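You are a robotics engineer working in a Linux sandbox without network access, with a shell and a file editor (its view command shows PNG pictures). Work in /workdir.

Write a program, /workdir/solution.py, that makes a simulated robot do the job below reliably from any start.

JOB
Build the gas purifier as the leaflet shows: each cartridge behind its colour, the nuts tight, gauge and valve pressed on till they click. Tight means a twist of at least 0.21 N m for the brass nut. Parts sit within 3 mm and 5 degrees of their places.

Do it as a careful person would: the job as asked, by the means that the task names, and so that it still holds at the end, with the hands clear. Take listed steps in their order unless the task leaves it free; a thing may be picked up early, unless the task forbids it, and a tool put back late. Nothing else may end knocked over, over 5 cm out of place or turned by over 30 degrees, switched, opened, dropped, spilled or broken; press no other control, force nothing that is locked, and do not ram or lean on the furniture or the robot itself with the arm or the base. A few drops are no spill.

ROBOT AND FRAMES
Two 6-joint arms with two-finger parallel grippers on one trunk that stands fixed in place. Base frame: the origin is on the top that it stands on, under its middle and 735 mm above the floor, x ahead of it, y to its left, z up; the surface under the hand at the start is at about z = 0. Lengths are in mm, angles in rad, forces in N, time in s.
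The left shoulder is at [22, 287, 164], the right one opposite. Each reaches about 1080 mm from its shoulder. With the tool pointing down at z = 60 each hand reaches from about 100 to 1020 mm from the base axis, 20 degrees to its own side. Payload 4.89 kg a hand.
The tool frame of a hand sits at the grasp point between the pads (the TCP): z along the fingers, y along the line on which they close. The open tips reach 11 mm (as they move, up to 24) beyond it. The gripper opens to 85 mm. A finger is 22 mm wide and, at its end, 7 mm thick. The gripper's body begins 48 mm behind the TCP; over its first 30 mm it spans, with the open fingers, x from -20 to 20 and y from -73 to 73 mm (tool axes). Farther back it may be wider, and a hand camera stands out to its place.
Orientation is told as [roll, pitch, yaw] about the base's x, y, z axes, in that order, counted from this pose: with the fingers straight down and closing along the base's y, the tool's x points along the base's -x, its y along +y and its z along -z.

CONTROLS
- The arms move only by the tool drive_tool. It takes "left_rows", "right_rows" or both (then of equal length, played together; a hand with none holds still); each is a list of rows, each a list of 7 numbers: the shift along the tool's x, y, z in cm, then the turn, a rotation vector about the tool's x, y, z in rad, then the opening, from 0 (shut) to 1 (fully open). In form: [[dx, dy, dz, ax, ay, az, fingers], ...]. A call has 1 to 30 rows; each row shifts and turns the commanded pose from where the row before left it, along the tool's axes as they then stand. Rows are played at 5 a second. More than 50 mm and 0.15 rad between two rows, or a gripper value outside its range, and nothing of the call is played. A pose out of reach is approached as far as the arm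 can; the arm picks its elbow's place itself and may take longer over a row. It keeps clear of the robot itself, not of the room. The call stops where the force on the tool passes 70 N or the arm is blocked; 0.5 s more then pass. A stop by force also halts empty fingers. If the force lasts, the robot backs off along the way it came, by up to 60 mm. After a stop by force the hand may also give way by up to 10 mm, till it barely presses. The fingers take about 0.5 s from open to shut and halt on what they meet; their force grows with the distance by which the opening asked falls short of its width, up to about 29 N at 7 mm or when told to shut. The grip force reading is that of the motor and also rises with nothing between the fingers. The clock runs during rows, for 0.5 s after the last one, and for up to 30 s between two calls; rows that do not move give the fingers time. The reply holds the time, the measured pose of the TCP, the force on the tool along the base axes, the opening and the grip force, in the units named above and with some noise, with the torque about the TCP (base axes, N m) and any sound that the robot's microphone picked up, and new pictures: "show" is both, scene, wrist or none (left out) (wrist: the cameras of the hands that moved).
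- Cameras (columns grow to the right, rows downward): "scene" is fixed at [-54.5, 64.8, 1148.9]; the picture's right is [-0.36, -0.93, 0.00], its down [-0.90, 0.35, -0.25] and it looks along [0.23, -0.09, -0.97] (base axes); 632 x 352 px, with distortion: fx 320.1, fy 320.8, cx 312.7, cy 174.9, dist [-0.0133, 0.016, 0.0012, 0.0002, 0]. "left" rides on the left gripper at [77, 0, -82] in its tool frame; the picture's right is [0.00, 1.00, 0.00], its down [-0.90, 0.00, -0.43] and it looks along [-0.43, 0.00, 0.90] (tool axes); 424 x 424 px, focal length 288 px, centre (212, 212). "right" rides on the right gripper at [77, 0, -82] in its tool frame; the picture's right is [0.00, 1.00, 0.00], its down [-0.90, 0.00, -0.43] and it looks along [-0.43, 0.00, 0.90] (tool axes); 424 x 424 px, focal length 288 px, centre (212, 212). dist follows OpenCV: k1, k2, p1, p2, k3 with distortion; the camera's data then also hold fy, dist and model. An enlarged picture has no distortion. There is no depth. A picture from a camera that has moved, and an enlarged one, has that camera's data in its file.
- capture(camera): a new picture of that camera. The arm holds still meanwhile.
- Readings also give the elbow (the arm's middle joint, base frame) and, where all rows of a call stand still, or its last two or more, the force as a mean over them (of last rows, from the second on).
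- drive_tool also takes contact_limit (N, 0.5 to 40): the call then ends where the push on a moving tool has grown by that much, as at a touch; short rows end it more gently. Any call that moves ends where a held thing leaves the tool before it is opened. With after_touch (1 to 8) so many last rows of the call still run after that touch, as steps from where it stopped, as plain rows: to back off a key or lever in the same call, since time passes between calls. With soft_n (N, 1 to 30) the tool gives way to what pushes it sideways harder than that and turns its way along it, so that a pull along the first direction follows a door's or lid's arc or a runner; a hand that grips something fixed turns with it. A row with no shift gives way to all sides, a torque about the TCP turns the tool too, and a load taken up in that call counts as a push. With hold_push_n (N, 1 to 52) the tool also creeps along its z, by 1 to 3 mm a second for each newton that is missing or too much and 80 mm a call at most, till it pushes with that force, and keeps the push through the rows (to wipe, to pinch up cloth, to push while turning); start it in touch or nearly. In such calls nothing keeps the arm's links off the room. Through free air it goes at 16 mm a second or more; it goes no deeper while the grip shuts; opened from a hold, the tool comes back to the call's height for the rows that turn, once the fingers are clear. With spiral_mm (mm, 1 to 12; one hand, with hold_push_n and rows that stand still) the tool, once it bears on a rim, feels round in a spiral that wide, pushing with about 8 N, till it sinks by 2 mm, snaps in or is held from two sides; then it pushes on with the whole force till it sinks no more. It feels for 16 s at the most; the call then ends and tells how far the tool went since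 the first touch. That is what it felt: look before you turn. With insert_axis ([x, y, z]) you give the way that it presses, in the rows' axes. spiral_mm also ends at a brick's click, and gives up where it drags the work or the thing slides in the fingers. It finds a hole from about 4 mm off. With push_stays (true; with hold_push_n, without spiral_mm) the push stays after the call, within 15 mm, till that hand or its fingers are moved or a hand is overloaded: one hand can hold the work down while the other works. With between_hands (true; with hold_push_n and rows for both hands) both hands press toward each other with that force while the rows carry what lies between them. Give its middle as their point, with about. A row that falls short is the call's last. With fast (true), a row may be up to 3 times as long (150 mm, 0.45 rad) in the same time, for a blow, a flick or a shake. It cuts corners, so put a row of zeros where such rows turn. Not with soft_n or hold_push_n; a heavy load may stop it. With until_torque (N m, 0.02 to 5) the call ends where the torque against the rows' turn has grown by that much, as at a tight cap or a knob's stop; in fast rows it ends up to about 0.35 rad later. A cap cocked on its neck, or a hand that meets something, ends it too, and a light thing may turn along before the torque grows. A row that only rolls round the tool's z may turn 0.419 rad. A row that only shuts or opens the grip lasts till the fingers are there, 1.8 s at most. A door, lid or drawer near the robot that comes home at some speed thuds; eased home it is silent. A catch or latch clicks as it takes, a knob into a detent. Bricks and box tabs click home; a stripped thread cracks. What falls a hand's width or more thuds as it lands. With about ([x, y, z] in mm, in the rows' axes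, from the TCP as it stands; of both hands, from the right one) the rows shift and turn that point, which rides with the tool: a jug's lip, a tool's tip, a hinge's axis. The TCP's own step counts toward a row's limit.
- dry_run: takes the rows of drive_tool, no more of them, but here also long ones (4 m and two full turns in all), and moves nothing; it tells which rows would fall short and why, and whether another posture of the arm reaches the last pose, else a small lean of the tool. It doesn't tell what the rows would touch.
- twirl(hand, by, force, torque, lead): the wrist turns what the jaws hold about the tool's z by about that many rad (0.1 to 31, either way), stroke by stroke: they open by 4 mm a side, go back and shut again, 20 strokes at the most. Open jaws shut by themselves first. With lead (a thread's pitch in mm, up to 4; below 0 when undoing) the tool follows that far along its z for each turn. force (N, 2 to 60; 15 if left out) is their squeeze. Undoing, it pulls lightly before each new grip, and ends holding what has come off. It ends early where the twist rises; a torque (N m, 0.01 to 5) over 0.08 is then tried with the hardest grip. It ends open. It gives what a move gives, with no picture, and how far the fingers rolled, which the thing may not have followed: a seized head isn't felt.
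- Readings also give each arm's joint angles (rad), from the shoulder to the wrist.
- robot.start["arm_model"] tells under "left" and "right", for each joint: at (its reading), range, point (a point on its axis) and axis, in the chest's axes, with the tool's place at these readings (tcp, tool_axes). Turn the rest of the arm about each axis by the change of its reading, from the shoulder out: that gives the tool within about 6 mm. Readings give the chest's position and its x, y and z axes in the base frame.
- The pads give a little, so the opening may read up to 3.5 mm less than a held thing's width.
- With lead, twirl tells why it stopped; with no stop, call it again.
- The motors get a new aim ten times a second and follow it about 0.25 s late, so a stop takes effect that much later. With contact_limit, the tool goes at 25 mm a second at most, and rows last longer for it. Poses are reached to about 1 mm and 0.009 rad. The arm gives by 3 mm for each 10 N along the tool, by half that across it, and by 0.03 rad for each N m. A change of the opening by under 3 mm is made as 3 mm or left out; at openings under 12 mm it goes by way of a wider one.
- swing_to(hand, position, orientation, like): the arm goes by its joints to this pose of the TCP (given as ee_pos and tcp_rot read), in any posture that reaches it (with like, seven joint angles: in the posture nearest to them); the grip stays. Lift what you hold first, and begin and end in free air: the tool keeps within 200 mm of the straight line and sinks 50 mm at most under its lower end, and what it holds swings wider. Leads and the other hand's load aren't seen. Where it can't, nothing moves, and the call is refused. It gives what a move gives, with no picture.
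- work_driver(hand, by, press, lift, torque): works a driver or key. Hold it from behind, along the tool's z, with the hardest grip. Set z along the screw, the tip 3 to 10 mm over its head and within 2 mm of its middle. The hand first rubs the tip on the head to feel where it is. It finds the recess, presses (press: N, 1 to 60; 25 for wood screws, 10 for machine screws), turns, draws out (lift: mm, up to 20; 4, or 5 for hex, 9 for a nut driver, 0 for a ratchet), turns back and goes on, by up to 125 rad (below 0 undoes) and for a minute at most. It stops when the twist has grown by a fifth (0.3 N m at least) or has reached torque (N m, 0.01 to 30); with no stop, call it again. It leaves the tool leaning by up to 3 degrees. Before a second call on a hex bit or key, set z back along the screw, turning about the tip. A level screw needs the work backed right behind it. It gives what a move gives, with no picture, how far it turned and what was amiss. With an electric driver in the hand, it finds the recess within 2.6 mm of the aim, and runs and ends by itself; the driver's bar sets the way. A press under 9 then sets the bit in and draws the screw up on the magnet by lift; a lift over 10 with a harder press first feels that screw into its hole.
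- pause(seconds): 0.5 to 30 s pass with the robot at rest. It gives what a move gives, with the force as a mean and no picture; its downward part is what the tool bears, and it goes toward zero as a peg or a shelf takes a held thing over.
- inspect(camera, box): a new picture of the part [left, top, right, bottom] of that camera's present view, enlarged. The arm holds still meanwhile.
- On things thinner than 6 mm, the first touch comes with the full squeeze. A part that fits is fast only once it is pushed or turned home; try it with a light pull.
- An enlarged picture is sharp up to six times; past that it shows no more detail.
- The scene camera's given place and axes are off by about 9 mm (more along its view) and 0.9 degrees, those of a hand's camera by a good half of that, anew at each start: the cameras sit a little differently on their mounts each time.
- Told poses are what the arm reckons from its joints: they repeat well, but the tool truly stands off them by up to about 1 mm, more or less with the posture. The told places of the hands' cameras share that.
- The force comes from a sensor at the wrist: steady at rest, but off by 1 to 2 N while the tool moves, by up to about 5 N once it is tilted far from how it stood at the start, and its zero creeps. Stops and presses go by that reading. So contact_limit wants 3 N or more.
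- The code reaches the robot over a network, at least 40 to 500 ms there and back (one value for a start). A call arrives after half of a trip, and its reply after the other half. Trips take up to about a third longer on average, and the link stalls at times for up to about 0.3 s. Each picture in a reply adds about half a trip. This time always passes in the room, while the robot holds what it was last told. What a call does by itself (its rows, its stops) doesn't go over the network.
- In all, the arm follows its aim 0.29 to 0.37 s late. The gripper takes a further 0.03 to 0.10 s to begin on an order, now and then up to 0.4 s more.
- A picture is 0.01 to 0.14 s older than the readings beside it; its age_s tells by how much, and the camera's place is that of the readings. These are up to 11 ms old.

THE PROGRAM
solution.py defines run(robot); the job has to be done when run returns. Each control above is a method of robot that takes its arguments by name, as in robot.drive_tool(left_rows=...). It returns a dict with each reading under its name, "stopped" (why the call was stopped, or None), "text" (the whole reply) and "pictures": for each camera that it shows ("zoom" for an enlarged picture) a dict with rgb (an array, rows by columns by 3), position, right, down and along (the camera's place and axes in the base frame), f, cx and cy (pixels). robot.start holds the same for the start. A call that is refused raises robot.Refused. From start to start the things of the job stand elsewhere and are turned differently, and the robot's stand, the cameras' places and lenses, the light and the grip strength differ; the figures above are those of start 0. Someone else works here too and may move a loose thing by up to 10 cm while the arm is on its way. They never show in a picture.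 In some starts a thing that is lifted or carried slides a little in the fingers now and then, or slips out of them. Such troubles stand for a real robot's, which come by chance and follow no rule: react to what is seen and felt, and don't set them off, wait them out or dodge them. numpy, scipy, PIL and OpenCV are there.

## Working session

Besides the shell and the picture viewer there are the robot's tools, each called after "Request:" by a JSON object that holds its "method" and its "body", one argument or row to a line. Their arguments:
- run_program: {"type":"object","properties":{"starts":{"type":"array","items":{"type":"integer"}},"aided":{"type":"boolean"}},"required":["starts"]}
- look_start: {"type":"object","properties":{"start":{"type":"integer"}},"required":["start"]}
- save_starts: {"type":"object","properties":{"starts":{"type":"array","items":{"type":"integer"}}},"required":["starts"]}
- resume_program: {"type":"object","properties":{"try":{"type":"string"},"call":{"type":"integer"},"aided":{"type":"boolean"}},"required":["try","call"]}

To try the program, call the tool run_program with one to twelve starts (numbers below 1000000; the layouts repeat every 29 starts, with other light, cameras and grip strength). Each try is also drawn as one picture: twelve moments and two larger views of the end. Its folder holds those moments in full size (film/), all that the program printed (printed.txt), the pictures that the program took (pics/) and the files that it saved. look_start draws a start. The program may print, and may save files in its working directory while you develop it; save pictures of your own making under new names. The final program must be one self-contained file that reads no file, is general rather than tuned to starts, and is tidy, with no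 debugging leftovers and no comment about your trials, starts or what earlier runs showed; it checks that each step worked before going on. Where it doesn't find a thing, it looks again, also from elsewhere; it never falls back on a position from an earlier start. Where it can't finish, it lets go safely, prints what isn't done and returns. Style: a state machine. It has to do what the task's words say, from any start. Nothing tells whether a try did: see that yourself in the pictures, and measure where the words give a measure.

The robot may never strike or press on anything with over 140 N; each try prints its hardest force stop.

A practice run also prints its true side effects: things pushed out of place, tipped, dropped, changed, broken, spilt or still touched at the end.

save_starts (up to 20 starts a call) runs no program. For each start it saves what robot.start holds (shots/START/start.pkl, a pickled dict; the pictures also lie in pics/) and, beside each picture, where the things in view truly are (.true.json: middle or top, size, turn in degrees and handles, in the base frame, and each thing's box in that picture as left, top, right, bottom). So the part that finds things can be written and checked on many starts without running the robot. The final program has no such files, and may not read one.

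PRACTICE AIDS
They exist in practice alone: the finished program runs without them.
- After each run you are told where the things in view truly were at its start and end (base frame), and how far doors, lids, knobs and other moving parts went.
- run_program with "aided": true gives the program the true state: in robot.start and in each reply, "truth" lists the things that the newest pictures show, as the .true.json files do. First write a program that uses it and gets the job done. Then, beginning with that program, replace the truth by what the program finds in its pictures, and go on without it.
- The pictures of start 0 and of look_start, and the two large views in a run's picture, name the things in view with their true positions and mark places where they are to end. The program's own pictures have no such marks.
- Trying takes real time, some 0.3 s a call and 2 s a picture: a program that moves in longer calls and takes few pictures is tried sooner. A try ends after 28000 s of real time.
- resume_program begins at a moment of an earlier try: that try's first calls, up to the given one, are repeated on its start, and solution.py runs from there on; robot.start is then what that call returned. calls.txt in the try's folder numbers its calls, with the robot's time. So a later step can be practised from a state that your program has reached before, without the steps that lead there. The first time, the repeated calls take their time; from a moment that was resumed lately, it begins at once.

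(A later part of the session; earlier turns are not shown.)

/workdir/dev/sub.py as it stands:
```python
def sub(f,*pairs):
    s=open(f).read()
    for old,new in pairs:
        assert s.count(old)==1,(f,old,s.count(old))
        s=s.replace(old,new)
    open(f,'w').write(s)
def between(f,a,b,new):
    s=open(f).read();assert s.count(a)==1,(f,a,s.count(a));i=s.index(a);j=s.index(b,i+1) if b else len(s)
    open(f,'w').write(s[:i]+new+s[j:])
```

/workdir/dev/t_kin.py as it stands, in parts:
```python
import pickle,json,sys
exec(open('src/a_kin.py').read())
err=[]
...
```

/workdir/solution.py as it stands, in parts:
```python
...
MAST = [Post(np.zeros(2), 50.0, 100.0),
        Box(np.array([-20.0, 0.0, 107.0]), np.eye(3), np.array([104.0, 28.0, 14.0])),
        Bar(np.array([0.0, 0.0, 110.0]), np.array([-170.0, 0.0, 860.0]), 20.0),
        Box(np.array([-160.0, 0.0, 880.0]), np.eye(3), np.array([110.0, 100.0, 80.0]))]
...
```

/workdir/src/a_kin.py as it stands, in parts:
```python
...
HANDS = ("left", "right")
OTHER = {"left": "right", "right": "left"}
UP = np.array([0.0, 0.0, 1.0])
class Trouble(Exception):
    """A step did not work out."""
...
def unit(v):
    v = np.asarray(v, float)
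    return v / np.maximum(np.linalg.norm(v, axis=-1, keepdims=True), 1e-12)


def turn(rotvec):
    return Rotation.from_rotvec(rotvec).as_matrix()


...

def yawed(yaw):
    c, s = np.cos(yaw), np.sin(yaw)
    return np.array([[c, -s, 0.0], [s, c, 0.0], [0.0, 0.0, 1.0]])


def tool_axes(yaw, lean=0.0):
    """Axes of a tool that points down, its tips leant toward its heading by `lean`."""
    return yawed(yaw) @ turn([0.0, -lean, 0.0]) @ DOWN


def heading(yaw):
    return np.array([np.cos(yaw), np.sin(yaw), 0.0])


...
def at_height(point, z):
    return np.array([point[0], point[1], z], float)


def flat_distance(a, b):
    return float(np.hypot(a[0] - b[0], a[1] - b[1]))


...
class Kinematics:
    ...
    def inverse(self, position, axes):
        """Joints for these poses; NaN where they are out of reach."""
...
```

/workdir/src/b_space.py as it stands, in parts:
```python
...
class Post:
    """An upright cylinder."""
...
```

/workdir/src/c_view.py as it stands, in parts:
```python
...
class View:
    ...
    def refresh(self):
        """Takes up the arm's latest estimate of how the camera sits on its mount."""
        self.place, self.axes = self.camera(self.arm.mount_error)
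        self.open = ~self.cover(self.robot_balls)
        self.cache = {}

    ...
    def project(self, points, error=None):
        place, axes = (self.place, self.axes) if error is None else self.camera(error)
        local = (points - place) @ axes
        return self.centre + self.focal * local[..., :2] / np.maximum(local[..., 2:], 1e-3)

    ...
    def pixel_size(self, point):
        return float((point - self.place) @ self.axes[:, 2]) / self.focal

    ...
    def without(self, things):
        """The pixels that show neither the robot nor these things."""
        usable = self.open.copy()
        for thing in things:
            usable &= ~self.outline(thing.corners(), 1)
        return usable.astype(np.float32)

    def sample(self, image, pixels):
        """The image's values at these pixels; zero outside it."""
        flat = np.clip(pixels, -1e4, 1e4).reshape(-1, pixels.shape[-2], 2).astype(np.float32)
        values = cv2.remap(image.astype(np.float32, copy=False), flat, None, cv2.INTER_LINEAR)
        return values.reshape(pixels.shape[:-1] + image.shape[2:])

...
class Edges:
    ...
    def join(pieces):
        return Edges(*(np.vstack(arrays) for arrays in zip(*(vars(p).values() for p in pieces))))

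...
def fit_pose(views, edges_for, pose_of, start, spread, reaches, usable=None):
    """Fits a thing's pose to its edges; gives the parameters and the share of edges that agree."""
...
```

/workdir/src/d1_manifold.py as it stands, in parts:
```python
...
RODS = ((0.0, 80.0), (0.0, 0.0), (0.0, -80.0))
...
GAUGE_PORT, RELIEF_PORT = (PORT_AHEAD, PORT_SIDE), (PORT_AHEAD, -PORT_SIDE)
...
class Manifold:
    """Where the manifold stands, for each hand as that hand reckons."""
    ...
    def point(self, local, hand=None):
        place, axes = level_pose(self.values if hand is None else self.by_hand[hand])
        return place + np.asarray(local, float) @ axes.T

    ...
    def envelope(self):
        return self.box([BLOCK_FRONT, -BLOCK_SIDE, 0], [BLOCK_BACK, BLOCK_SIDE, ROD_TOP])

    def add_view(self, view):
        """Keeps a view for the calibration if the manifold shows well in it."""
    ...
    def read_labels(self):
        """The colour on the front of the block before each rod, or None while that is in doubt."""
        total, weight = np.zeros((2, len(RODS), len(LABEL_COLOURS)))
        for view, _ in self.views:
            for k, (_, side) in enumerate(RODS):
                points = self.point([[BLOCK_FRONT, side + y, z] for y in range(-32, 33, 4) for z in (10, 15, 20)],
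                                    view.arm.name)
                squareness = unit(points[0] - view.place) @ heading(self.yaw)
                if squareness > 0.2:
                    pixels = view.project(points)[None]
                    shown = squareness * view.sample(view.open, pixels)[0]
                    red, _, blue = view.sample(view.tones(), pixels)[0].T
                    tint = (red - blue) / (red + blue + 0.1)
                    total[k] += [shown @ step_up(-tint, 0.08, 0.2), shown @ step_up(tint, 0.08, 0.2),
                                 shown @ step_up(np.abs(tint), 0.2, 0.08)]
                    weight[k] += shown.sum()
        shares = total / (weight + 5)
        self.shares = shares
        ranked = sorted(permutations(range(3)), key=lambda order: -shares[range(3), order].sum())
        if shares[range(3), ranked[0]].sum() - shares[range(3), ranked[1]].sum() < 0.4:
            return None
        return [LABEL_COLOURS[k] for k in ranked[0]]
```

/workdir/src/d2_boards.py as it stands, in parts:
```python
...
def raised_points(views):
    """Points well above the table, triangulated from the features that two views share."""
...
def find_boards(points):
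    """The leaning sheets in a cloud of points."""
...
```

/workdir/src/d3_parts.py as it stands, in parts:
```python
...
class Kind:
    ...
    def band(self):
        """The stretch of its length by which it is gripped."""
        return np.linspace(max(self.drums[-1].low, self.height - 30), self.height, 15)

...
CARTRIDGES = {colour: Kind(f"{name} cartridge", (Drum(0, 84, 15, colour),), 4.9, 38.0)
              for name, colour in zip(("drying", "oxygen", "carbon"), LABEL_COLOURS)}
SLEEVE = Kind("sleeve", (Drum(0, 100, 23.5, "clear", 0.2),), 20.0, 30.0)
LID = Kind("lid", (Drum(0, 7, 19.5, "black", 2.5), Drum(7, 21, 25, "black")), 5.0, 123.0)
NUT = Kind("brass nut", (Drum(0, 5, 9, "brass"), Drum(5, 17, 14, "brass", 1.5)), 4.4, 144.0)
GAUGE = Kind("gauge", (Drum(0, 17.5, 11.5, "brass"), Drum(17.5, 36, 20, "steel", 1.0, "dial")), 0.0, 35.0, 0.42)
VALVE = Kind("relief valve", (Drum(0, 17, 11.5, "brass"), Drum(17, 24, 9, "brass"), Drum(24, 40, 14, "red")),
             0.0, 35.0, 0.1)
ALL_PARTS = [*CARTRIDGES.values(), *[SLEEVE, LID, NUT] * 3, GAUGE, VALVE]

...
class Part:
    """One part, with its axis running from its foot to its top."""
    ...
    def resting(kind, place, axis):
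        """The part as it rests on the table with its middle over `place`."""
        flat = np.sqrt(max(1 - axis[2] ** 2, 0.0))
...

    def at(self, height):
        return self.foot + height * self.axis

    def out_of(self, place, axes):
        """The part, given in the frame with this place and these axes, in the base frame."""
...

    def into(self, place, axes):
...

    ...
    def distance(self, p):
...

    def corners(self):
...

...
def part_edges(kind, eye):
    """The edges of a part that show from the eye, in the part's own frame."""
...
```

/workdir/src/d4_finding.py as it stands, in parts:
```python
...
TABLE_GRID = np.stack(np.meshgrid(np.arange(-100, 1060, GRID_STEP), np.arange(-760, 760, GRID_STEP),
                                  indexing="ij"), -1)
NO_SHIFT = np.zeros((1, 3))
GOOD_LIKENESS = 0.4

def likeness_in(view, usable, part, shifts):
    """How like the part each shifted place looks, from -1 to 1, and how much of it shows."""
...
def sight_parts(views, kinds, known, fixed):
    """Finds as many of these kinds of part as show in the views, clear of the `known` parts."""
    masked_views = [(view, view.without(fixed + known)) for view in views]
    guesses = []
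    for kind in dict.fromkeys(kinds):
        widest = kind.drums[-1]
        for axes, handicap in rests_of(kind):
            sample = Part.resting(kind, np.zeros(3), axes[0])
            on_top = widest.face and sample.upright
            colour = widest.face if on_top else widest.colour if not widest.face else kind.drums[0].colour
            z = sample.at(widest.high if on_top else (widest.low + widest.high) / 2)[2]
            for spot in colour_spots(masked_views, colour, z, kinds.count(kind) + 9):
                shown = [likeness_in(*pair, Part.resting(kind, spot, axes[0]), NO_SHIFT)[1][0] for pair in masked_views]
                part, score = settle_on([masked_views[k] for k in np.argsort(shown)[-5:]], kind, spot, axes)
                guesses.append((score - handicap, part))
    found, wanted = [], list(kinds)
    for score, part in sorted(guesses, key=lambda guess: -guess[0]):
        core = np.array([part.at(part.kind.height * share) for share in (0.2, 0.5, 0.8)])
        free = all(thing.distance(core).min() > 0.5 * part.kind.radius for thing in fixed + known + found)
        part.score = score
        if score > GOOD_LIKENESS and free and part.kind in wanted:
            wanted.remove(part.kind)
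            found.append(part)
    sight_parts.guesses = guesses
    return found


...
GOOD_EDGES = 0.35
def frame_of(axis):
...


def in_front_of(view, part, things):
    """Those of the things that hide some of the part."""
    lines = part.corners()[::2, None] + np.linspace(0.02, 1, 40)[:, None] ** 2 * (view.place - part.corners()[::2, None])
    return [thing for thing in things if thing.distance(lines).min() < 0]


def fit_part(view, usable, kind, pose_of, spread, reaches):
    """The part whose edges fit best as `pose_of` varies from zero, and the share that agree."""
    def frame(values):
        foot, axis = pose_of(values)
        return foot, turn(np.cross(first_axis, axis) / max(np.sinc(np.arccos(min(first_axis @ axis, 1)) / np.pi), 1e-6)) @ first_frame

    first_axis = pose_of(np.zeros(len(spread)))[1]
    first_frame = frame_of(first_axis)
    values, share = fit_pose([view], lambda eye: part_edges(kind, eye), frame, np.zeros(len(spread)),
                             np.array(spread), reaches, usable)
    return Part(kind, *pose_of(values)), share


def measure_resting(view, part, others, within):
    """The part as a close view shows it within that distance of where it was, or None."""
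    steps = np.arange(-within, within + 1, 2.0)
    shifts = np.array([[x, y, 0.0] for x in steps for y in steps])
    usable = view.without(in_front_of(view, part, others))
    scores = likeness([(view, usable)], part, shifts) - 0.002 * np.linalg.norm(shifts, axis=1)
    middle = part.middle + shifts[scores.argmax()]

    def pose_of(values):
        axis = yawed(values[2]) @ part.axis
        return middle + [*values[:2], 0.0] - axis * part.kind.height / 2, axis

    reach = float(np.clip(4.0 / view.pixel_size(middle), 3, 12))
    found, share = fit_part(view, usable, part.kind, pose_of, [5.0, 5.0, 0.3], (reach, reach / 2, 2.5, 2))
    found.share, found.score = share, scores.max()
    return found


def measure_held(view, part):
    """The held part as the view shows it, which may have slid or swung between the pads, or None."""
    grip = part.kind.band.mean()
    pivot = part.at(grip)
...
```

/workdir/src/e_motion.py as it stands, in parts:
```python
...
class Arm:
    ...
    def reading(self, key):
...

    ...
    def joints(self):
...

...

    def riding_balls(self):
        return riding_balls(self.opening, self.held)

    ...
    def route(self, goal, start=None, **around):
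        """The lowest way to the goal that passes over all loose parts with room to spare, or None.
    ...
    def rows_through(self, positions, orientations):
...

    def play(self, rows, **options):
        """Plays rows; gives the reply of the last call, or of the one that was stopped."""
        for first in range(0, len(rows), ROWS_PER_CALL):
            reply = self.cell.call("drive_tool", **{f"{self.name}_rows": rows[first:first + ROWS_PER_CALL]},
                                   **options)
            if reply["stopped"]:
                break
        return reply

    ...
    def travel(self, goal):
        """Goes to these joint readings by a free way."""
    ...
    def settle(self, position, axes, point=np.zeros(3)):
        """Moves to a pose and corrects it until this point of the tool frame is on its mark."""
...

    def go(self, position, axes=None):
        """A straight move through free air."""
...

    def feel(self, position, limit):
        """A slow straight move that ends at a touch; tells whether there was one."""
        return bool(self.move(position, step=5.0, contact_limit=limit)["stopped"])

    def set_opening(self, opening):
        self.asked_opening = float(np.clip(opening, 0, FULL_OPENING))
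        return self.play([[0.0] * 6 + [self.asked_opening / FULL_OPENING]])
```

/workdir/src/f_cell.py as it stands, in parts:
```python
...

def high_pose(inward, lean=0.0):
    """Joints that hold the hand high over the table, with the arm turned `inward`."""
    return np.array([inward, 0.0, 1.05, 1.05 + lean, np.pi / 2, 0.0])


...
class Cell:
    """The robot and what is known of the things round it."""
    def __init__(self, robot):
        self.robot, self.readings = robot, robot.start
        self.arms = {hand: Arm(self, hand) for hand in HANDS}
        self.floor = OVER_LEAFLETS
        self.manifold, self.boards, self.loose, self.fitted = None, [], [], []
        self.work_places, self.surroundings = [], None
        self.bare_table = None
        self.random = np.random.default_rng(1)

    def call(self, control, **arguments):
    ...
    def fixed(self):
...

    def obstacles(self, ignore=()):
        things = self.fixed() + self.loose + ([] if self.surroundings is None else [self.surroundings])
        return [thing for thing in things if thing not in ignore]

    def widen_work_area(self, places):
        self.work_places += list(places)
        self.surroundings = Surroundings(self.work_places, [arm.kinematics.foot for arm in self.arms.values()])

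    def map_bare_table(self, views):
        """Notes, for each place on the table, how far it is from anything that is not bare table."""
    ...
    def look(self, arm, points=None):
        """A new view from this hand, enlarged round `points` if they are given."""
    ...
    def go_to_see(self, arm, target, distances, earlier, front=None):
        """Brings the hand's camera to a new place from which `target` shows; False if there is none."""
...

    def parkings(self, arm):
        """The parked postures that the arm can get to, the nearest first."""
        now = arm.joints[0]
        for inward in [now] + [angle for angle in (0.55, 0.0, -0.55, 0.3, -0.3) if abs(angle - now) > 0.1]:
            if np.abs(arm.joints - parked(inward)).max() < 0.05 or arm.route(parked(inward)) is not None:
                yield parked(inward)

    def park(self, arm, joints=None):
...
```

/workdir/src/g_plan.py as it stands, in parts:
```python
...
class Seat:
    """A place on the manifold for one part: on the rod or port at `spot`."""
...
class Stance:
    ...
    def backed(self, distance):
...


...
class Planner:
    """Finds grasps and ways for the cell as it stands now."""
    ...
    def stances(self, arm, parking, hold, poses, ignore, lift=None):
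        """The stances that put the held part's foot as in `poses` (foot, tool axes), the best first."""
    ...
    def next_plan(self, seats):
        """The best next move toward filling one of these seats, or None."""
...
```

View /workdir/v/a.png

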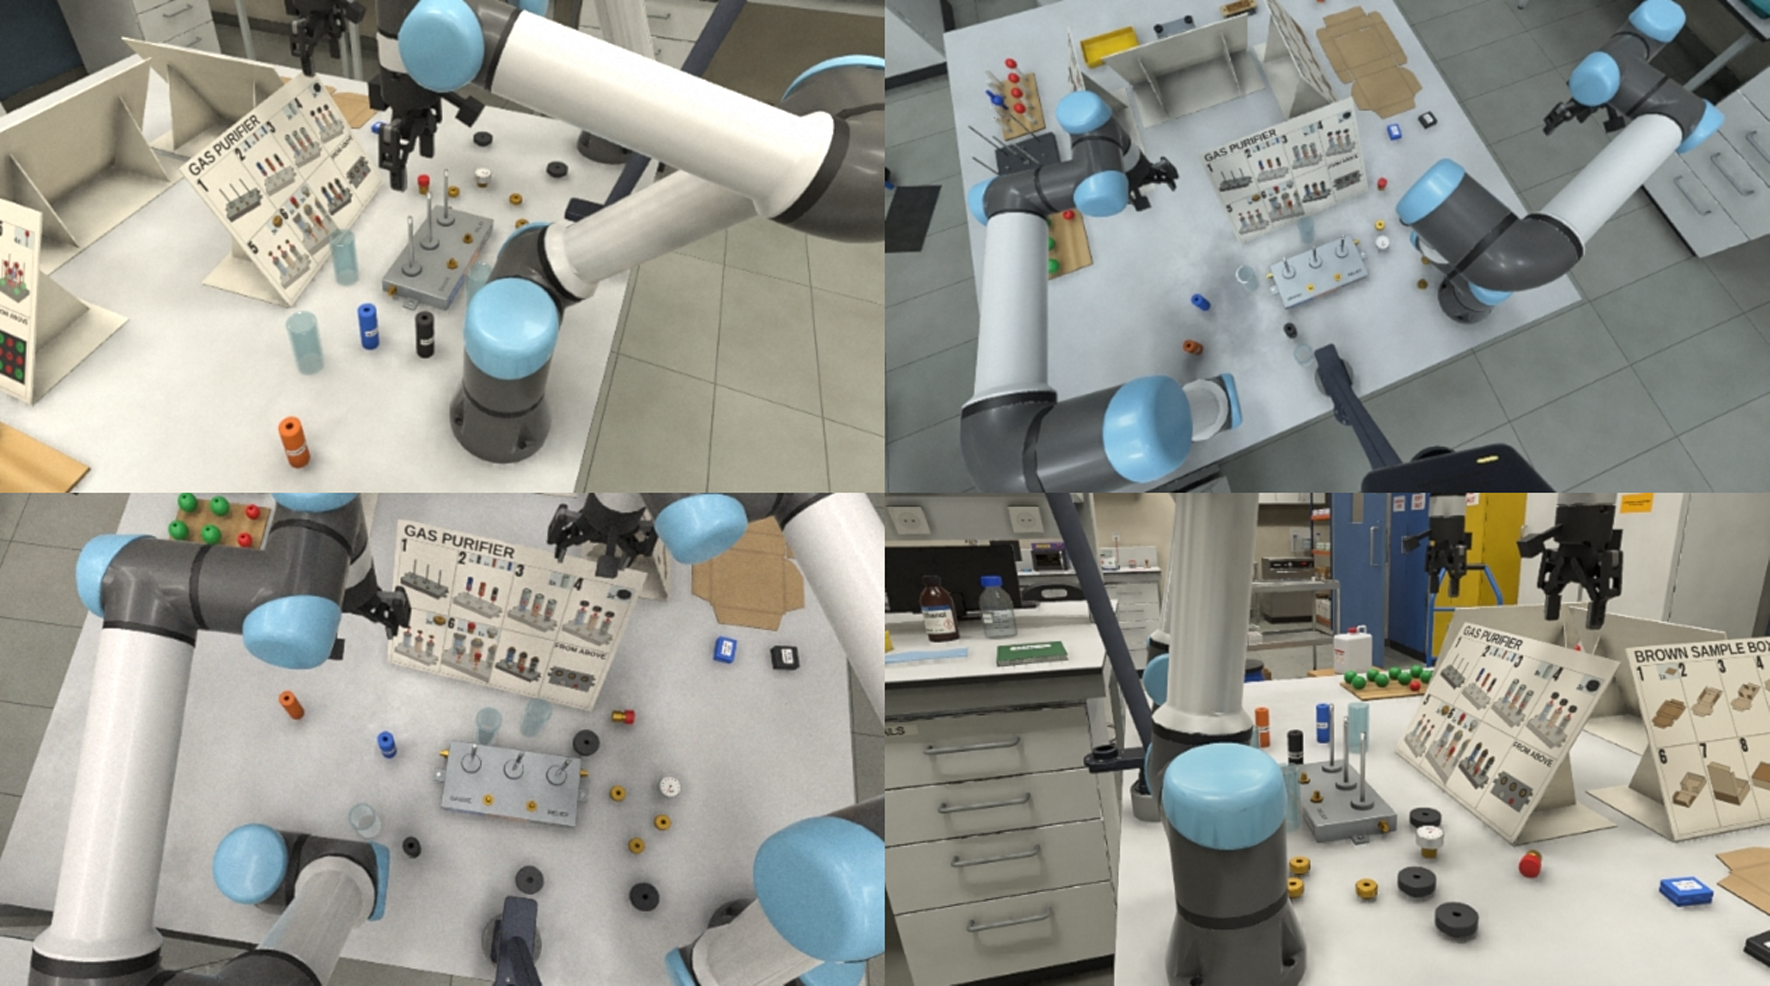

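```bash
cd /workdir && cat > /tmp/e.py <<'E'
import sys;sys.path.insert(0,'dev')
from sub import *
sub('src/d1_manifold.py',("        self.shares = shares\n",""))
sub('src/d4_finding.py',("GOOD_LIKENESS = 0.4","GOOD_LIKENESS, FAIR_LIKENESS, NO_LIKENESS = 0.5, 0.3, 0.1"),
 ("        part.score = score\n",""),("    sight_parts.guesses = guesses\n",""))
between('src/d4_finding.py','def in_front_of(',None,'''def in_front_of(view, part, things):
    """Those of the things that hide some of the part."""
    starts = part.corners()[::2, None]
    lines = starts + np.linspace(0.02, 1, 40)[:, None] ** 2 * (view.place - starts)
    return [thing for thing in things if thing is not part and thing.distance(lines).min() < 0]


def best_shift(view, usable, part, within):
    """The level shift that makes the part most like the view, that likeness, and how much shows there."""
    steps = np.arange(-within, within + 1, 2.0)
    shifts = np.array([[x, y, 0.0] for x in steps for y in steps])
    scores, shown = likeness_in(view, usable, part, shifts)
    best = np.argmax(scores * shown / (shown + 0.15) - 0.002 * np.linalg.norm(shifts, axis=1))
    return shifts[best], scores[best], shown[best]


def fit_part(view, usable, kind, pose_of, spread, reach):
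    """The part whose edges fit best as `pose_of` varies from zero, and the share of them that agree."""
    start = np.zeros(len(spread))
    first_axis = pose_of(start)[1]

    def frame(values):
        foot, axis = pose_of(values)
        return foot, turn_between(first_axis, axis) @ frame_of(first_axis)

    pixels = float(np.clip(reach / view.pixel_size(pose_of(start)[0]), 3, 24))
    values, share = fit_pose([view], lambda eye: part_edges(kind, eye), frame, start, np.array(spread),
                             np.geomspace(pixels, 2, 5), usable)
    return Part(kind, *pose_of(values)), share


def measure_resting(view, part, others, within):
    """The part as a close view shows it within that distance of where it was, or None."""
    usable = view.without(in_front_of(view, part, others))
    shift, score, shown = best_shift(view, usable, part, within)

    def pose_of(values):
        axis = yawed(values[2]) @ part.axis
        return part.middle + shift + [*values[:2], 0.0] - axis * part.kind.height / 2, axis

    found, share = fit_part(view, usable, part.kind, pose_of, [5.0, 5.0, 0.3], 3.0)
    return found if score > FAIR_LIKENESS and shown > 0.1 and share > GOOD_EDGES else None


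def measure_seated(view, part, others):
    """The part as the view shows it on its rod or port, higher or lower than it should be, or None."""
    usable = view.without(in_front_of(view, part, others))
    rises = np.arange(-4, 19, 1.0)
    scores, shown = likeness_in(view, usable, part, rises[:, None] * UP)
    best, best_share = None, GOOD_EDGES
    for rise in {0.0, rises[scores.argmax()]}:
        found, share = fit_part(view, usable, part.kind, lambda v: (part.at(rise) + v, UP), [0.15, 0.15, 5.0], 3.0)
        if share > best_share:
            best, best_share = found, share
    return best


def measure_held(view, part):
    """The held part as the view shows it, which may have slid or swung between the pads, or None."""
    grip = part.kind.band.mean()
    pivot = part.at(grip)

    def pose_of(values):
        axis = turn(view.tool_axes @ [values[3], values[4], 0.0]) @ part.axis
        return pivot + view.tool_axes @ values[:3] - grip * axis, axis

    found, share = fit_part(view, None, part.kind, pose_of, [3.0, 0.3, 3.0, 0.004, 0.1], 2.0)
    return found if share > GOOD_EDGES else None
''')
sub('src/a_kin.py',('''def yawed(yaw):''','''def turn_between(start, end):
    """The least turn that takes one direction to another."""
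    pivot = np.cross(start, end)
    return turn(unit(pivot) * np.arctan2(np.linalg.norm(pivot), start @ end))


def yawed(yaw):'''))
sub('src/d3_parts.py',("ALL_PARTS = [*CARTRIDGES.values(), *[SLEEVE, LID, NUT] * 3, GAUGE, VALVE]","TALL_PARTS = [*CARTRIDGES.values(), *[SLEEVE] * 3]\nALL_PARTS = [*TALL_PARTS, *[LID, NUT] * 3, GAUGE, VALVE]"))
between('src/e_motion.py','    def feel(','    def set_opening(','''    def feel(self, position, limit, step=1.5):
        """A straight move, slow at both ends, that ends at a touch; tells whether there was one."""
        start, length = self.position, np.linalg.norm(position - self.position)
        gone = [0.0]
        while gone[-1] < length or len(gone) == 1:
            gone.append(min(length, gone[-1] + (5.0 if 10 < gone[-1] < length - 20 else step)))
        rows = self.rows_through([start + far * unit(position - start) for far in gone[1:]], [self.axes] * len(gone))
        return bool(self.play(rows, contact_limit=limit)["stopped"])

    def push(self, force, **options):
        """Pushes straight down with this force; gives the reply."""
        return self.play(self.rows_through([self.position] * 10, [self.axes] * 10), hold_push_n=force, **options)

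''')
sub('src/e_motion.py',('''            if reply["stopped"]:
                break
''','''            if self.held and self.asked_opening == 0 and not self.grips(self.held.kind):
                raise Trouble(f"the {self.held.kind.name} slipped out of the fingers")
            if reply["stopped"]:
                break
'''),('''    def riding_balls(self):
''','''    def grips(self, kind):
        return -4.0 < self.opening - 2 * kind.radius < 2.0

    def carried(self):
        """The held part in the base frame."""
        return self.held.out_of(self.position, self.axes)

    def riding_balls(self):
'''))
sub('src/f_cell.py',('''def high_pose(inward, lean=0.0):''','''def high_pose(inward, lean=0.0, sway=0.0):'''),
("1.05 + lean, np.pi / 2, 0.0])","1.05 + lean, np.pi / 2 - sway, 0.0])"),
("        self.manifold, self.boards, self.loose, self.fitted = None, [], [], []\n","        self.manifold, self.boards = None, []\n        self.loose, self.fitted, self.lost = [], [], []\n"),
("self.fixed() + self.loose + ([] if self.surroundings","self.fixed() + self.loose + self.lost + ([] if self.surroundings"),
('''    def widen_work_area(''','''    def missing(self):
        """The kinds of the parts whose places are not known."""
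        kinds = list(ALL_PARTS)
        for part in self.loose + self.fitted:
            kinds.remove(part.kind)
        return kinds

    def lose(self, part):
        """Notes that a part is not where it was; its last place is still kept clear."""
        self.loose = [other for other in self.loose if other is not part]
        self.lost.append(part)

    def add_found(self, parts):
        for part in parts:
            alike = [other for other in self.lost if other.kind is part.kind]
            if alike:
                self.lost.remove(min(alike, key=lambda other: flat_distance(other.middle, part.middle)))
            self.loose.append(part)
        self.widen_work_area(part.middle for part in parts)

    def recheck(self, view):
        """Gives up the loose parts that this view would show well, but does not."""
        for part in list(self.loose):
            usable = view.without(in_front_of(view, part, self.fixed() + self.loose))
            _, score, shown = best_shift(view, usable, part, 8)
            if score < NO_LIKENESS and min(shown, likeness_in(view, usable, part, NO_SHIFT)[1][0]) > 0.5:
                self.lose(part)

    def widen_work_area('''),
('''    def parkings(self, arm):''','''    def reach(self, arm, joints):
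        """Takes the arm to these joints, with the other one parked to let it; False if it cannot."""
        other = self.arms[OTHER[arm.name]]
        for parking in self.parkings(other):
            if arm.route(joints, other_joints=parking) is not None:
                self.park(other, parking)
                arm.travel(joints)
                return True
        return False

    def parkings(self, arm):'''))
E
python /tmp/e.py && cat > src/h_job.py <<'E'


# ---------------------------------------------------------------- the job

FIRST_LOOKS = ((-0.1, 0.0), (-0.6, 0.0), (-0.6, 0.5))
OVERVIEWS = {"right": ((0.0, -0.55), (0.0, -0.1), (0.6, -0.1), (0.6, -0.6), (1.15, -0.6), (1.15, -0.2), (-0.6, -0.6)),
             "left": ((0.5, -0.6), (0.5, -0.1), (0.0, -0.1), (0.0, -0.55), (-0.7, -0.6))}
CALIBRATION_VIEWS, CALIBRATION_RANGE, SEARCH_RANGE = 8, (250.0, 370.0), (260.0, 420.0)
MOST_SEARCHES, MOST_PLANS, MOST_TROUBLES = 16, 60, 25
TOUCH, LIGHT_PULL, PRESS_FORCES = 5.0, 4.0, (24.0, 32.0, 40.0)
THREAD_PITCH, THREAD_START, TIGHT_TORQUE = 1.25, 151.5, 0.3
SEAT_TOLERANCE = 2.0


class State(Enum):
    SURVEY = auto()
    CALIBRATE = auto()
    CHOOSE = auto()
    SEARCH = auto()
    APPROACH = auto()
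    GRASP = auto()
    CARRY = auto()
    SET_DOWN = auto()
    INSERT = auto()
    TIGHTEN = auto()
    PRESS = auto()
    RELEASE = auto()
    RECOVER = auto()
    INSPECT = auto()
    WITHDRAW = auto()
    DONE = auto()


class Job:
    """The state machine: each state is a method of its name that gives the next state."""

    def __init__(self, robot):
        self.cell = Cell(robot)
        self.steps = None
        self.plan, self.plans_made, self.troubles = None, 0, 0
        self.shunned, self.searched, self.views = [], [], []
        self.first_sight = None

    def run(self):
        state = State.SURVEY
        while state is not State.DONE:
            try:
                state = getattr(self, state.name.lower())()
            except Trouble as trouble:
                print(f"{state.name.lower()}: {trouble}")
                self.troubles += 1
                state = State.RECOVER if self.troubles < MOST_TROUBLES else State.WITHDRAW

    # -- getting to know the cell

    def survey(self):
        """Looks over the table from high up. The arms turn only after a first look for tall things."""
        cell, self.views = self.cell, []
        for arm in cell.arms.values():
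            inward = arm.joints[0]
            for lean, sway in FIRST_LOOKS:
                if arm.route(high_pose(inward, lean, sway)) is not None:
                    arm.travel(high_pose(inward, lean, sway))
                    self.views.append(cell.look(arm))
            cell.park(arm)
        self.take_stock(TALL_PARTS)
        for hand, poses in OVERVIEWS.items():
            for pose in poses + cell.random.normal(0, 0.15 * min(self.troubles, 1), np.shape(poses)):
                if cell.reach(cell.arms[hand], high_pose(*pose)):
                    self.views.append(cell.look(cell.arms[hand]))
            self.take_stock(TALL_PARTS if hand == "right" else ALL_PARTS)
        if cell.manifold is None:
            raise Trouble("the manifold is not to be seen")
        cell.floor = 0.0
        cell.widen_work_area([part.middle for part in cell.loose] + list(cell.manifold.envelope().corners()))
        cell.map_bare_table(self.views)
        return State.CHOOSE

    def take_stock(self, kinds):
        """Finds the manifold, the leaflets and these kinds of part in the views so far."""
        cell = self.cell
        values, share = max(map(spot_manifold, self.views), key=lambda spotted: spotted[1], default=(None, 0.0))
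        if share > 0.5:
            cell.manifold = Manifold(values)
            for view in self.views:
                cell.manifold.add_view(view)
            cell.manifold.calibrate(cell.arms)
            for view in self.views:
                view.refresh()
        points = raised_points(self.views)
        if cell.manifold is not None:
            points = points[cell.manifold.envelope().distance(points) > 20]
        cell.boards = find_boards(points)
        cell.loose = sight_parts(self.views, kinds, [], cell.fixed())

    def calibrate(self):
        """Measures the manifold and both cameras from close views, and reads the colour labels."""
        cell, manifold = self.cell, self.cell.manifold
        middle, front = manifold.point([-20, 0, 55]), -heading(manifold.yaw)
        for arm in cell.arms.values():
            views = []
            for _ in range(CALIBRATION_VIEWS):
                if cell.go_to_see(arm, middle, CALIBRATION_RANGE, views):
                    views.append(cell.look(arm, manifold.envelope().corners()))
                    manifold.add_view(views[-1])
        manifold.calibrate(cell.arms)
        for hand in ("right", "right", "left", "left", "right"):
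            arm, views = cell.arms[hand], [view for view, _ in manifold.views]
            if manifold.read_labels() is None and cell.go_to_see(arm, middle, SEARCH_RANGE, views, front):
                manifold.add_view(cell.look(arm, manifold.envelope().corners()))
        colours = manifold.read_labels()
        if colours is None:
            raise Trouble("the colour labels cannot be read")
        self.steps = [[Seat(CARTRIDGES[colour], rod) for colour, rod in zip(colours, RODS)],
                      *([Seat(kind, rod) for rod in RODS] for kind in (SLEEVE, LID, NUT)),
                      [Seat(VALVE, RELIEF_PORT), Seat(GAUGE, GAUGE_PORT)]]
        return State.CHOOSE

    def search(self):
        """Looks for the missing parts from one more place, and at what it finds from yet another."""
        cell, target = self.cell, self.search_target()
        self.searched.append(target)
        view = self.look_at(target)
        for guess in sight_parts([view], cell.missing(), cell.loose, cell.fixed()) if view else ():
            second = self.look_at(guess.middle)
            cell.add_found(sight_parts([view, second] if second else [view], [guess.kind], cell.loose, cell.fixed()))
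        return State.CHOOSE

    def search_target(self):
        """Where a lost part was last seen, or else the nearest place that has been seen least."""
        cell = self.cell
        if cell.lost and len(self.searched) < 2:
            return at_height(cell.lost[-1].middle, 25.0)
        spots = np.concatenate([TABLE_GRID, np.full(TABLE_GRID.shape[:2] + (1,), 25.0)], -1)[25::8, ::8]
        seen = np.zeros(spots.shape[:2])
        for view in self.views:
            sharpness = np.minimum(400 / np.linalg.norm(spots - view.place, axis=-1), 1.0) ** 2
            seen += sharpness * view.sample(view.without(cell.fixed() + cell.loose), view.project(spots))
        centre = cell.lost[-1].middle if cell.lost else cell.manifold.point([0, 0, 0])
        cost = seen + np.linalg.norm(spots - centre, axis=-1) / 200
        for target in self.searched:
            cost += 3 * (np.linalg.norm(spots - target, axis=-1) < 90)
        bases = [Post(arm.kinematics.foot, 80.0, 100.0) for arm in cell.arms.values()]
        cost[np.min([thing.distance(spots) for thing in cell.fixed() + cell.loose + MAST + bases], 0) < 12] = np.inf
        return spots[np.unravel_index(cost.argmin(), cost.shape)]

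    def look_at(self, target, points=None):
        """A view of the target from a new side, or None if neither hand gets a sight of it."""
        for hand in ("right", "left"):
            arm = self.cell.arms[hand]
            if self.cell.go_to_see(arm, target, SEARCH_RANGE, self.views):
                self.views.append(self.cell.look(arm, points))
                return self.views[-1]
        return None

    # -- deciding

    def choose(self):
        """Finds what is missing first; then plans the next move of the leaflet's first open step."""
        cell, self.plan = self.cell, None
        if cell.missing() and len(self.searched) < MOST_SEARCHES:
            return State.SEARCH
        if self.steps is None:
            return State.CALIBRATE
        if not cell.missing():
            self.searched, self.views = [], []
        seats = next(filter(None, ([seat for seat in step if not seat.done] for step in self.steps)), None)
        if seats is None:
            return State.INSPECT
        self.plans_made += 1
        self.plan = Planner(cell, self.shunned).next_plan(seats) if self.plans_made <= MOST_PLANS else None
        return State.APPROACH if self.plan else State.WITHDRAW

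    # -- taking a part

    def approach(self):
        """Goes over the part, and looks from two heights whether it and its neighbours are still there."""
        cell, plan, arm = self.cell, self.plan, self.plan.arm
        cell.park(cell.arms[OTHER[arm.name]], plan.parking)
        arm.set_opening(plan.part.kind.opening)
        arm.travel(arm.kinematics.inverse(plan.pick.backed(plan.pick.far), plan.pick.axes))
        view = cell.look(arm)
        cell.recheck(view)
        if not self.follow_part(view, 16):
            return State.CHOOSE
        arm.go(plan.pick.backed(plan.pick.clear), plan.pick.axes)
        if not self.follow_part(cell.look(arm, plan.part.corners()), 6):
            return State.CHOOSE
        return State.GRASP

    def follow_part(self, view, within):
        """Moves the grasp to where the view shows the part; False if a new plan is needed."""
        cell, plan, part = self.cell, self.plan, self.plan.part
        found = measure_resting(view, part, cell.fixed() + cell.loose, within) if part in cell.loose else None
        if found is None and part in cell.loose:
            cell.lose(part)
        if cell.lost:
            self.views = [cell.look(plan.arm)]
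            cell.add_found(sight_parts(self.views, cell.missing(), cell.loose, cell.fixed()))
            return False
        axes = turn_between(part.axis * [1, 1, 0], found.axis * [1, 1, 0]) @ plan.pick.axes
        part.foot, part.axis = found.foot, found.axis
        picks = Planner(cell, []).stances(plan.arm, plan.parking, plan.hold, [(part.foot, axes)], [part])
        picks = [pick for pick in picks if pick.way @ plan.pick.way > 0.99]
        if not picks or picks[0].room < min(plan.pick.room, AMPLE_ROOM) - 3:
            return False
        plan.pick = picks[0]
        return True

    def grasp(self):
        """Comes down round the part, shuts the fingers and lifts it."""
        cell, plan, arm, pick = self.cell, self.plan, self.plan.arm, self.plan.pick
        arm.settle(pick.backed(pick.clear), pick.axes)
        if arm.feel(pick.position, TOUCH, 3.0) and np.linalg.norm(arm.position - pick.position) > 2:
            self.shun(pick)
            raise Trouble(f"the hand met something on its way to the {plan.part.kind.name}")
        arm.settle(pick.position, pick.axes)
        hold = plan.part.into(arm.position, arm.axes)
        arm.set_opening(0)
        if not arm.grips(plan.part.kind):
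            raise Trouble(f"the fingers did not shut on the {plan.part.kind.name}")
        cell.loose.remove(plan.part)
        arm.held = Part(hold.kind, hold.foot * [1, 0, 1], unit(hold.axis * [1, 0, 1]))
        self.first_sight = self.sight_held()
        arm.go(pick.backed(pick.far))
        return State.CARRY

    def shun(self, stance):
        self.shunned.append((self.plan.arm.name, stance.position, stance.axes))

    def sight_held(self):
        """The held part as the hand's camera shows it, in the tool frame, or None."""
        arm = self.plan.arm
        view = self.cell.look(arm, arm.carried().corners())
        seen = measure_held(view, arm.carried())
        return seen and seen.into(view.tool_place, view.tool_axes)

    def carry(self):
        """Takes the part over its place, and looks whether it has moved between the pads."""
        plan, arm = self.plan, self.plan.arm
        arm.travel(arm.kinematics.inverse(plan.place.backed(plan.place.far), plan.place.axes))
        self.sight_held()
        return State.INSERT if plan.seat else State.SET_DOWN

    # -- putting a part in its place

    def set_down(self):
        """Lowers the part until the table bears it, and lets go."""
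        cell, arm, place = self.cell, self.plan.arm, self.plan.place
        planned = self.plan.hold.out_of(place.position, place.axes)
        axes = turn_between(place.axes @ arm.held.axis, planned.axis) @ place.axes
        position = planned.foot - axes @ arm.held.foot
        arm.go(position + 15 * place.way, axes)
        if not arm.feel(position - 4 * UP, TOUCH) or abs(arm.position[2] - position[2]) > 6:
            raise Trouble(f"the {planned.kind.name} did not come to rest on the table")
        cell.loose.append(Part.resting(planned.kind, arm.carried().middle, planned.axis))
        self.let_go(place)
        return State.CHOOSE

    def let_go(self, stance):
        """Opens the fingers and draws the hand straight back."""
        arm = self.plan.arm
        arm.held = None
        arm.set_opening(self.plan.part.kind.opening)
        arm.go(arm.position + (stance.backed(stance.far) - arm.position) @ stance.way * stance.way)

    def seat_point(self, height):
        return self.cell.manifold.point([*self.plan.seat.spot, height], self.plan.arm.name)

    def insert(self):
        """Lines the part up over its rod or port and lowers it; where it lands on an edge, feels for the way in."""
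        plan, arm, kind = self.plan, self.plan.arm, self.plan.seat.kind
        pin_top = self.cell.manifold.pins[plan.seat.spot].top
        rest = THREAD_START if kind is NUT else kind.seat
        deep_enough = pin_top - 5 if kind in (GAUGE, VALVE) else rest + SEAT_TOLERANCE
        axes = turn_between(plan.place.axes @ arm.held.axis, UP) @ plan.place.axes
        arm.settle(self.seat_point(pin_top + 4) - axes @ arm.held.foot, axes, arm.held.foot)
        for spiral in (3.0, 5.0, None):
            touched = arm.feel(arm.position + (rest - 3 - arm.carried().foot[2]) * UP, TOUCH)
            if touched and arm.carried().foot[2] < deep_enough:
                return {NUT: State.TIGHTEN, GAUGE: State.PRESS, VALVE: State.PRESS}.get(kind, State.RELEASE)
            if not touched or spiral is None:
                break
            arm.push(9.0, spiral_mm=spiral, insert_axis=(-UP @ arm.axes).tolist())
            arm.go(arm.position + 2 * UP)
        raise Trouble(f"the {kind.name} does not go down on its place")

    def tighten(self):
        """Screws the nut down, setting the hand back on the rod's line between calls."""
        arm, place = self.plan.arm, self.plan.place
        over_foot = arm.position[2] - arm.carried().foot[2]
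        height = THREAD_START
        for turns in (0.5, 2.5, 2.5, 1.5, 1.5, 1.5, 1.5):
            arm.held = None
            reply = self.cell.call("twirl", hand=arm.name, by=2 * np.pi * turns, lead=THREAD_PITCH,
                                   torque=TIGHT_TORQUE)
            arm.asked_opening = arm.opening
            height -= abs(reply["fingers rolled"]) / (2 * np.pi) * THREAD_PITCH
            if "torque asked" in (reply["stopped"] or ""):
                if height > NUT.seat + SEAT_TOLERANCE:
                    raise Trouble("the nut binds before it is down")
                return State.RELEASE
            yaw = np.arctan2(-arm.axes[0, 1], arm.axes[1, 1])
            arm.settle(self.seat_point(max(height, NUT.seat + 1) + over_foot), tool_axes(yaw))
        raise Trouble("the nut does not come tight")

    def press(self):
        """Presses the gauge or valve on until it clicks, and tries it with a light pull."""
        arm = self.plan.arm
        for force in PRESS_FORCES:
            clicked = "snap" in arm.push(force)["text"]
            home = arm.carried().foot[2] < arm.held.kind.seat + SEAT_TOLERANCE
            if (clicked or home) and self.holds_fast():
                return State.RELEASE
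        raise Trouble(f"the {arm.held.kind.name} does not click on")

    def holds_fast(self):
        arm = self.plan.arm
        start = arm.position
        for _ in range(12):
            arm.go(arm.position + 1.0 * UP)
            if arm.reading("force")[2] < -LIGHT_PULL:
                return True
            if arm.position[2] > start[2] + 7:
                break
        return False

    def release(self):
        """Lets go, and checks in a picture that the part sits on its place."""
        cell, plan = self.cell, self.plan
        self.let_go(plan.place)
        part = Part(plan.seat.kind, self.seat_point(plan.seat.kind.seat), UP)
        seen = measure_seated(cell.look(plan.arm, part.corners()), part, cell.loose)
        self.seen = seen
        plan.seat.done = True
        cell.fitted.append(part)
        return State.CHOOSE

    # -- setbacks and the end

    def recover(self):
        """Backs the hand away; a part still in it goes back where it was taken, any other is sought anew."""
        cell, plan = self.cell, self.plan
        if plan is None:
            return State.CHOOSE if cell.surroundings else State.SURVEY
        arm = plan.arm
        low = [stance for stance in (plan.pick, plan.place) if flat_distance(stance.position, arm.position) < 60]
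        if arm.held and arm.grips(arm.held.kind):
            for stance in low[:1]:
                arm.go(arm.position + (stance.backed(stance.far) - arm.position) @ stance.way * stance.way)
            plan.hold = plan.part.into(plan.pick.position, plan.pick.axes)
            plan.place, plan.seat = plan.pick, None
            return State.CARRY
        if plan.part not in cell.loose and plan.part.kind in cell.missing():
            cell.lose(Part.resting(plan.part.kind, arm.position, UP))
        arm.held = None
        arm.set_opening(plan.part.kind.opening)
        for stance in low[:1]:
            self.let_go(stance)
        return State.CHOOSE

    def inspect(self):
        return State.WITHDRAW

    def withdraw(self):
        """Leaves the hands empty and high over the work, and tells what is not done."""
        for arm in self.cell.arms.values():
            try:
                self.cell.park(arm)
            except Trouble as trouble:
                print(trouble)
        if self.steps is None:
            print("Not done: nothing is fitted.")
        else:
            left = [seat.kind.name for step in self.steps for seat in step if not seat.done]
            print(f"Not done: {', '.join(left)}." if left else "The purifier is built.")
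        return State.DONE


def run(robot):
    Job(robot).run()
E
cat > dev/rec.py <<'E'
import pickle,time,traceback
SHOTS=[];TAG=[''];NC=[0];TRUTH={};STATES=[]
_log=open('log.txt','w')
def LOG(*a): print(*a,file=_log,flush=True)
def R(x,n=1): return np.round(np.array(x,float),n).tolist()
_call=Cell.call
def _rec(s,name,**kw):
    r=_call(s,name,**kw);NC[0]+=1
    ex=[l for l in r['text'].split('\n') if not l.startswith(('t:','left_','right_','chest','truth','taken','head pan','hardest','stops so','stopped')) and 'joints allow' not in l]
    if name in('capture','inspect'):
        p=dict(list(r['pictures'].values())[0]);arm=s.arms[kw['camera']]
        p.update(tag=TAG[0],call=NC[0],cam=kw['camera'],read={k:v for k,v in s.readings.items() if k.startswith(('left','right'))},truth=r.get('truth'),t=s.readings['t'],err=arm.mount_error.copy(),held=arm.held and (arm.held.kind.name,arm.held.foot.copy(),arm.held.axis.copy()))
        p['rgb']=cv2.imencode('.png',np.asarray(p['rgb'],np.uint8))[1]
        SHOTS.append(p);TRUTH['last']=r.get('truth')
    elif ex or (r['stopped'] and 'as much as was asked' not in r['stopped']): LOG('    ',NC[0],name,r.get('t'),(r['stopped'] or '')[:160],ex)
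    return r
Cell.call=_rec
def P(p): return None if p is None else f"{p.kind.name.split()[0] if p.kind.name.split()[0] not in('brass','relief') else p.kind.name.split()[1]}{R(p.foot)}{'' if p.axis[2]>.9999 else R(p.axis,3)}"
def snapshot(j):
    c=j.cell;m=c.manifold;pp=lambda L:[(p.kind.name,p.foot.copy(),p.axis.copy()) for p in L]
    return dict(call=NC[0],read={k:v for k,v in c.readings.items() if k.startswith(('left','right','t')) and k not in('text','truth')},loose=pp(c.loose),fitted=pp(c.fitted),lost=pp(c.lost),boards=[dict(vars(b)) for b in c.boards],man=m and (m.values.copy(),{h:v.copy() for h,v in m.by_hand.items()}),
      err={h:a.mount_error.copy() for h,a in c.arms.items()},work=list(c.work_places),bare=None if c.bare_table is None else c.bare_table.astype(np.float16),steps=j.steps and [[(s.kind.name,s.spot,s.done) for s in st] for st in j.steps],shunned=list(j.shunned),floor=c.floor)
def _wrap(name):
    f=getattr(Job,name)
    def g(j):
        TAG[0]=name;t=time.process_time();n=NC[0];t0=j.cell.readings['t'];ns=len(SHOTS)
        if name=='choose': STATES.append(snapshot(j))
        try: r=f(j)
        except Trouble as e:
            LOG(f'{n} t{t0:.0f} {name} TROUBLE {e}');raise
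        c=j.cell;pl=j.plan;x=''
        if name=='survey': x=f"views {len(j.views)} man {R(c.manifold.values,2)} boards {[(R(b.place[:2],0),R(b.yaw,2)) for b in c.boards]} "+' '.join(P(p) for p in c.loose)+f' missing {[k.name for k in c.missing()]}'
        if name=='calibrate': x=f"views {[sum(v.arm.name==h for v,_ in c.manifold.views) for h in HANDS]} {[R(v,3) for v in c.manifold.by_hand.values()]} {c.manifold.read_labels()}"
        if name=='search': x=f"target {R(j.searched[-1],0)} last {P(c.loose[-1])} missing {[k.name for k in c.missing()]}"
        if name=='choose' and pl: x=f"#{len(STATES)-1} {P(pl.part)} {pl.arm.name} park {pl.parking[0]:.2f} pick z{R(pl.pick.axes[:,2],2)} r{pl.pick.room:.0f}/{pl.place.room:.0f} -> {pl.seat.spot if pl.seat else P(pl.hold.out_of(pl.place.position,pl.place.axes))}"
        if name=='approach': x=P(pl.part)+(f' lost {[P(p) for p in c.lost]} last {P(c.loose[-1])}' if r is State.CHOOSE else '')
        if name in('grasp','carry'): x=f"{P(pl.arm.held)} open {pl.arm.opening:.1f}"
        if name in('insert','press'): x=f"{P(pl.arm.carried())} F{R(pl.arm.reading('force'))}"
        LOG(f'{n} t{t0:.0f} s{ns} {name}>{r.name} cpu{time.process_time()-t:.0f} {x}');return r
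    setattr(Job,name,g)
for _s in State:
    if _s is not State.DONE: _wrap(_s.name.lower())
def near_truth(p):
    T=[t for t in TRUTH.get('last') or [] if p.kind.name.split()[-1] in t['name'] and 'centre' in t]
    t=min(T,key=lambda t:np.linalg.norm(np.array(t['centre'])-p.middle),default=None)
    return '' if t is None else f"err {R(p.middle-t['centre'])} tilt {t.get('tilt')}"
_fp=fit_part;SH=[0]
def fit_part(*a):
    r=_fp(*a);SH[0]=r[1];return r
def _logged(name):
    f=globals()[name]
    def g(view,part,*a):
        r=f(view,part,*a);LOG('      ',f's{len(SHOTS)-1}',name,'None' if r is None else f"d{R(r.foot-part.foot)} ax{R(r.axis-part.axis,3)}",f'sh{SH[0]:.2f}',near_truth(part),'|',near_truth(r) if r else '');return r
    globals()[name]=g
for _n in('measure_resting','measure_seated','measure_held'): _logged(_n)
_run=run
def run(robot):
    try: _run(robot)
    except Exception: print(traceback.format_exc()[-1500:]);LOG(traceback.format_exc())
    finally: pickle.dump(dict(shots=SHOTS,states=STATES,start={k:v for k,v in robot.start.items() if k not in('pictures',)}),open('rec.pkl','wb'))
E
echo "" > dev/full.py; ./mk.sh full && echo ok
```

```text
ok
```

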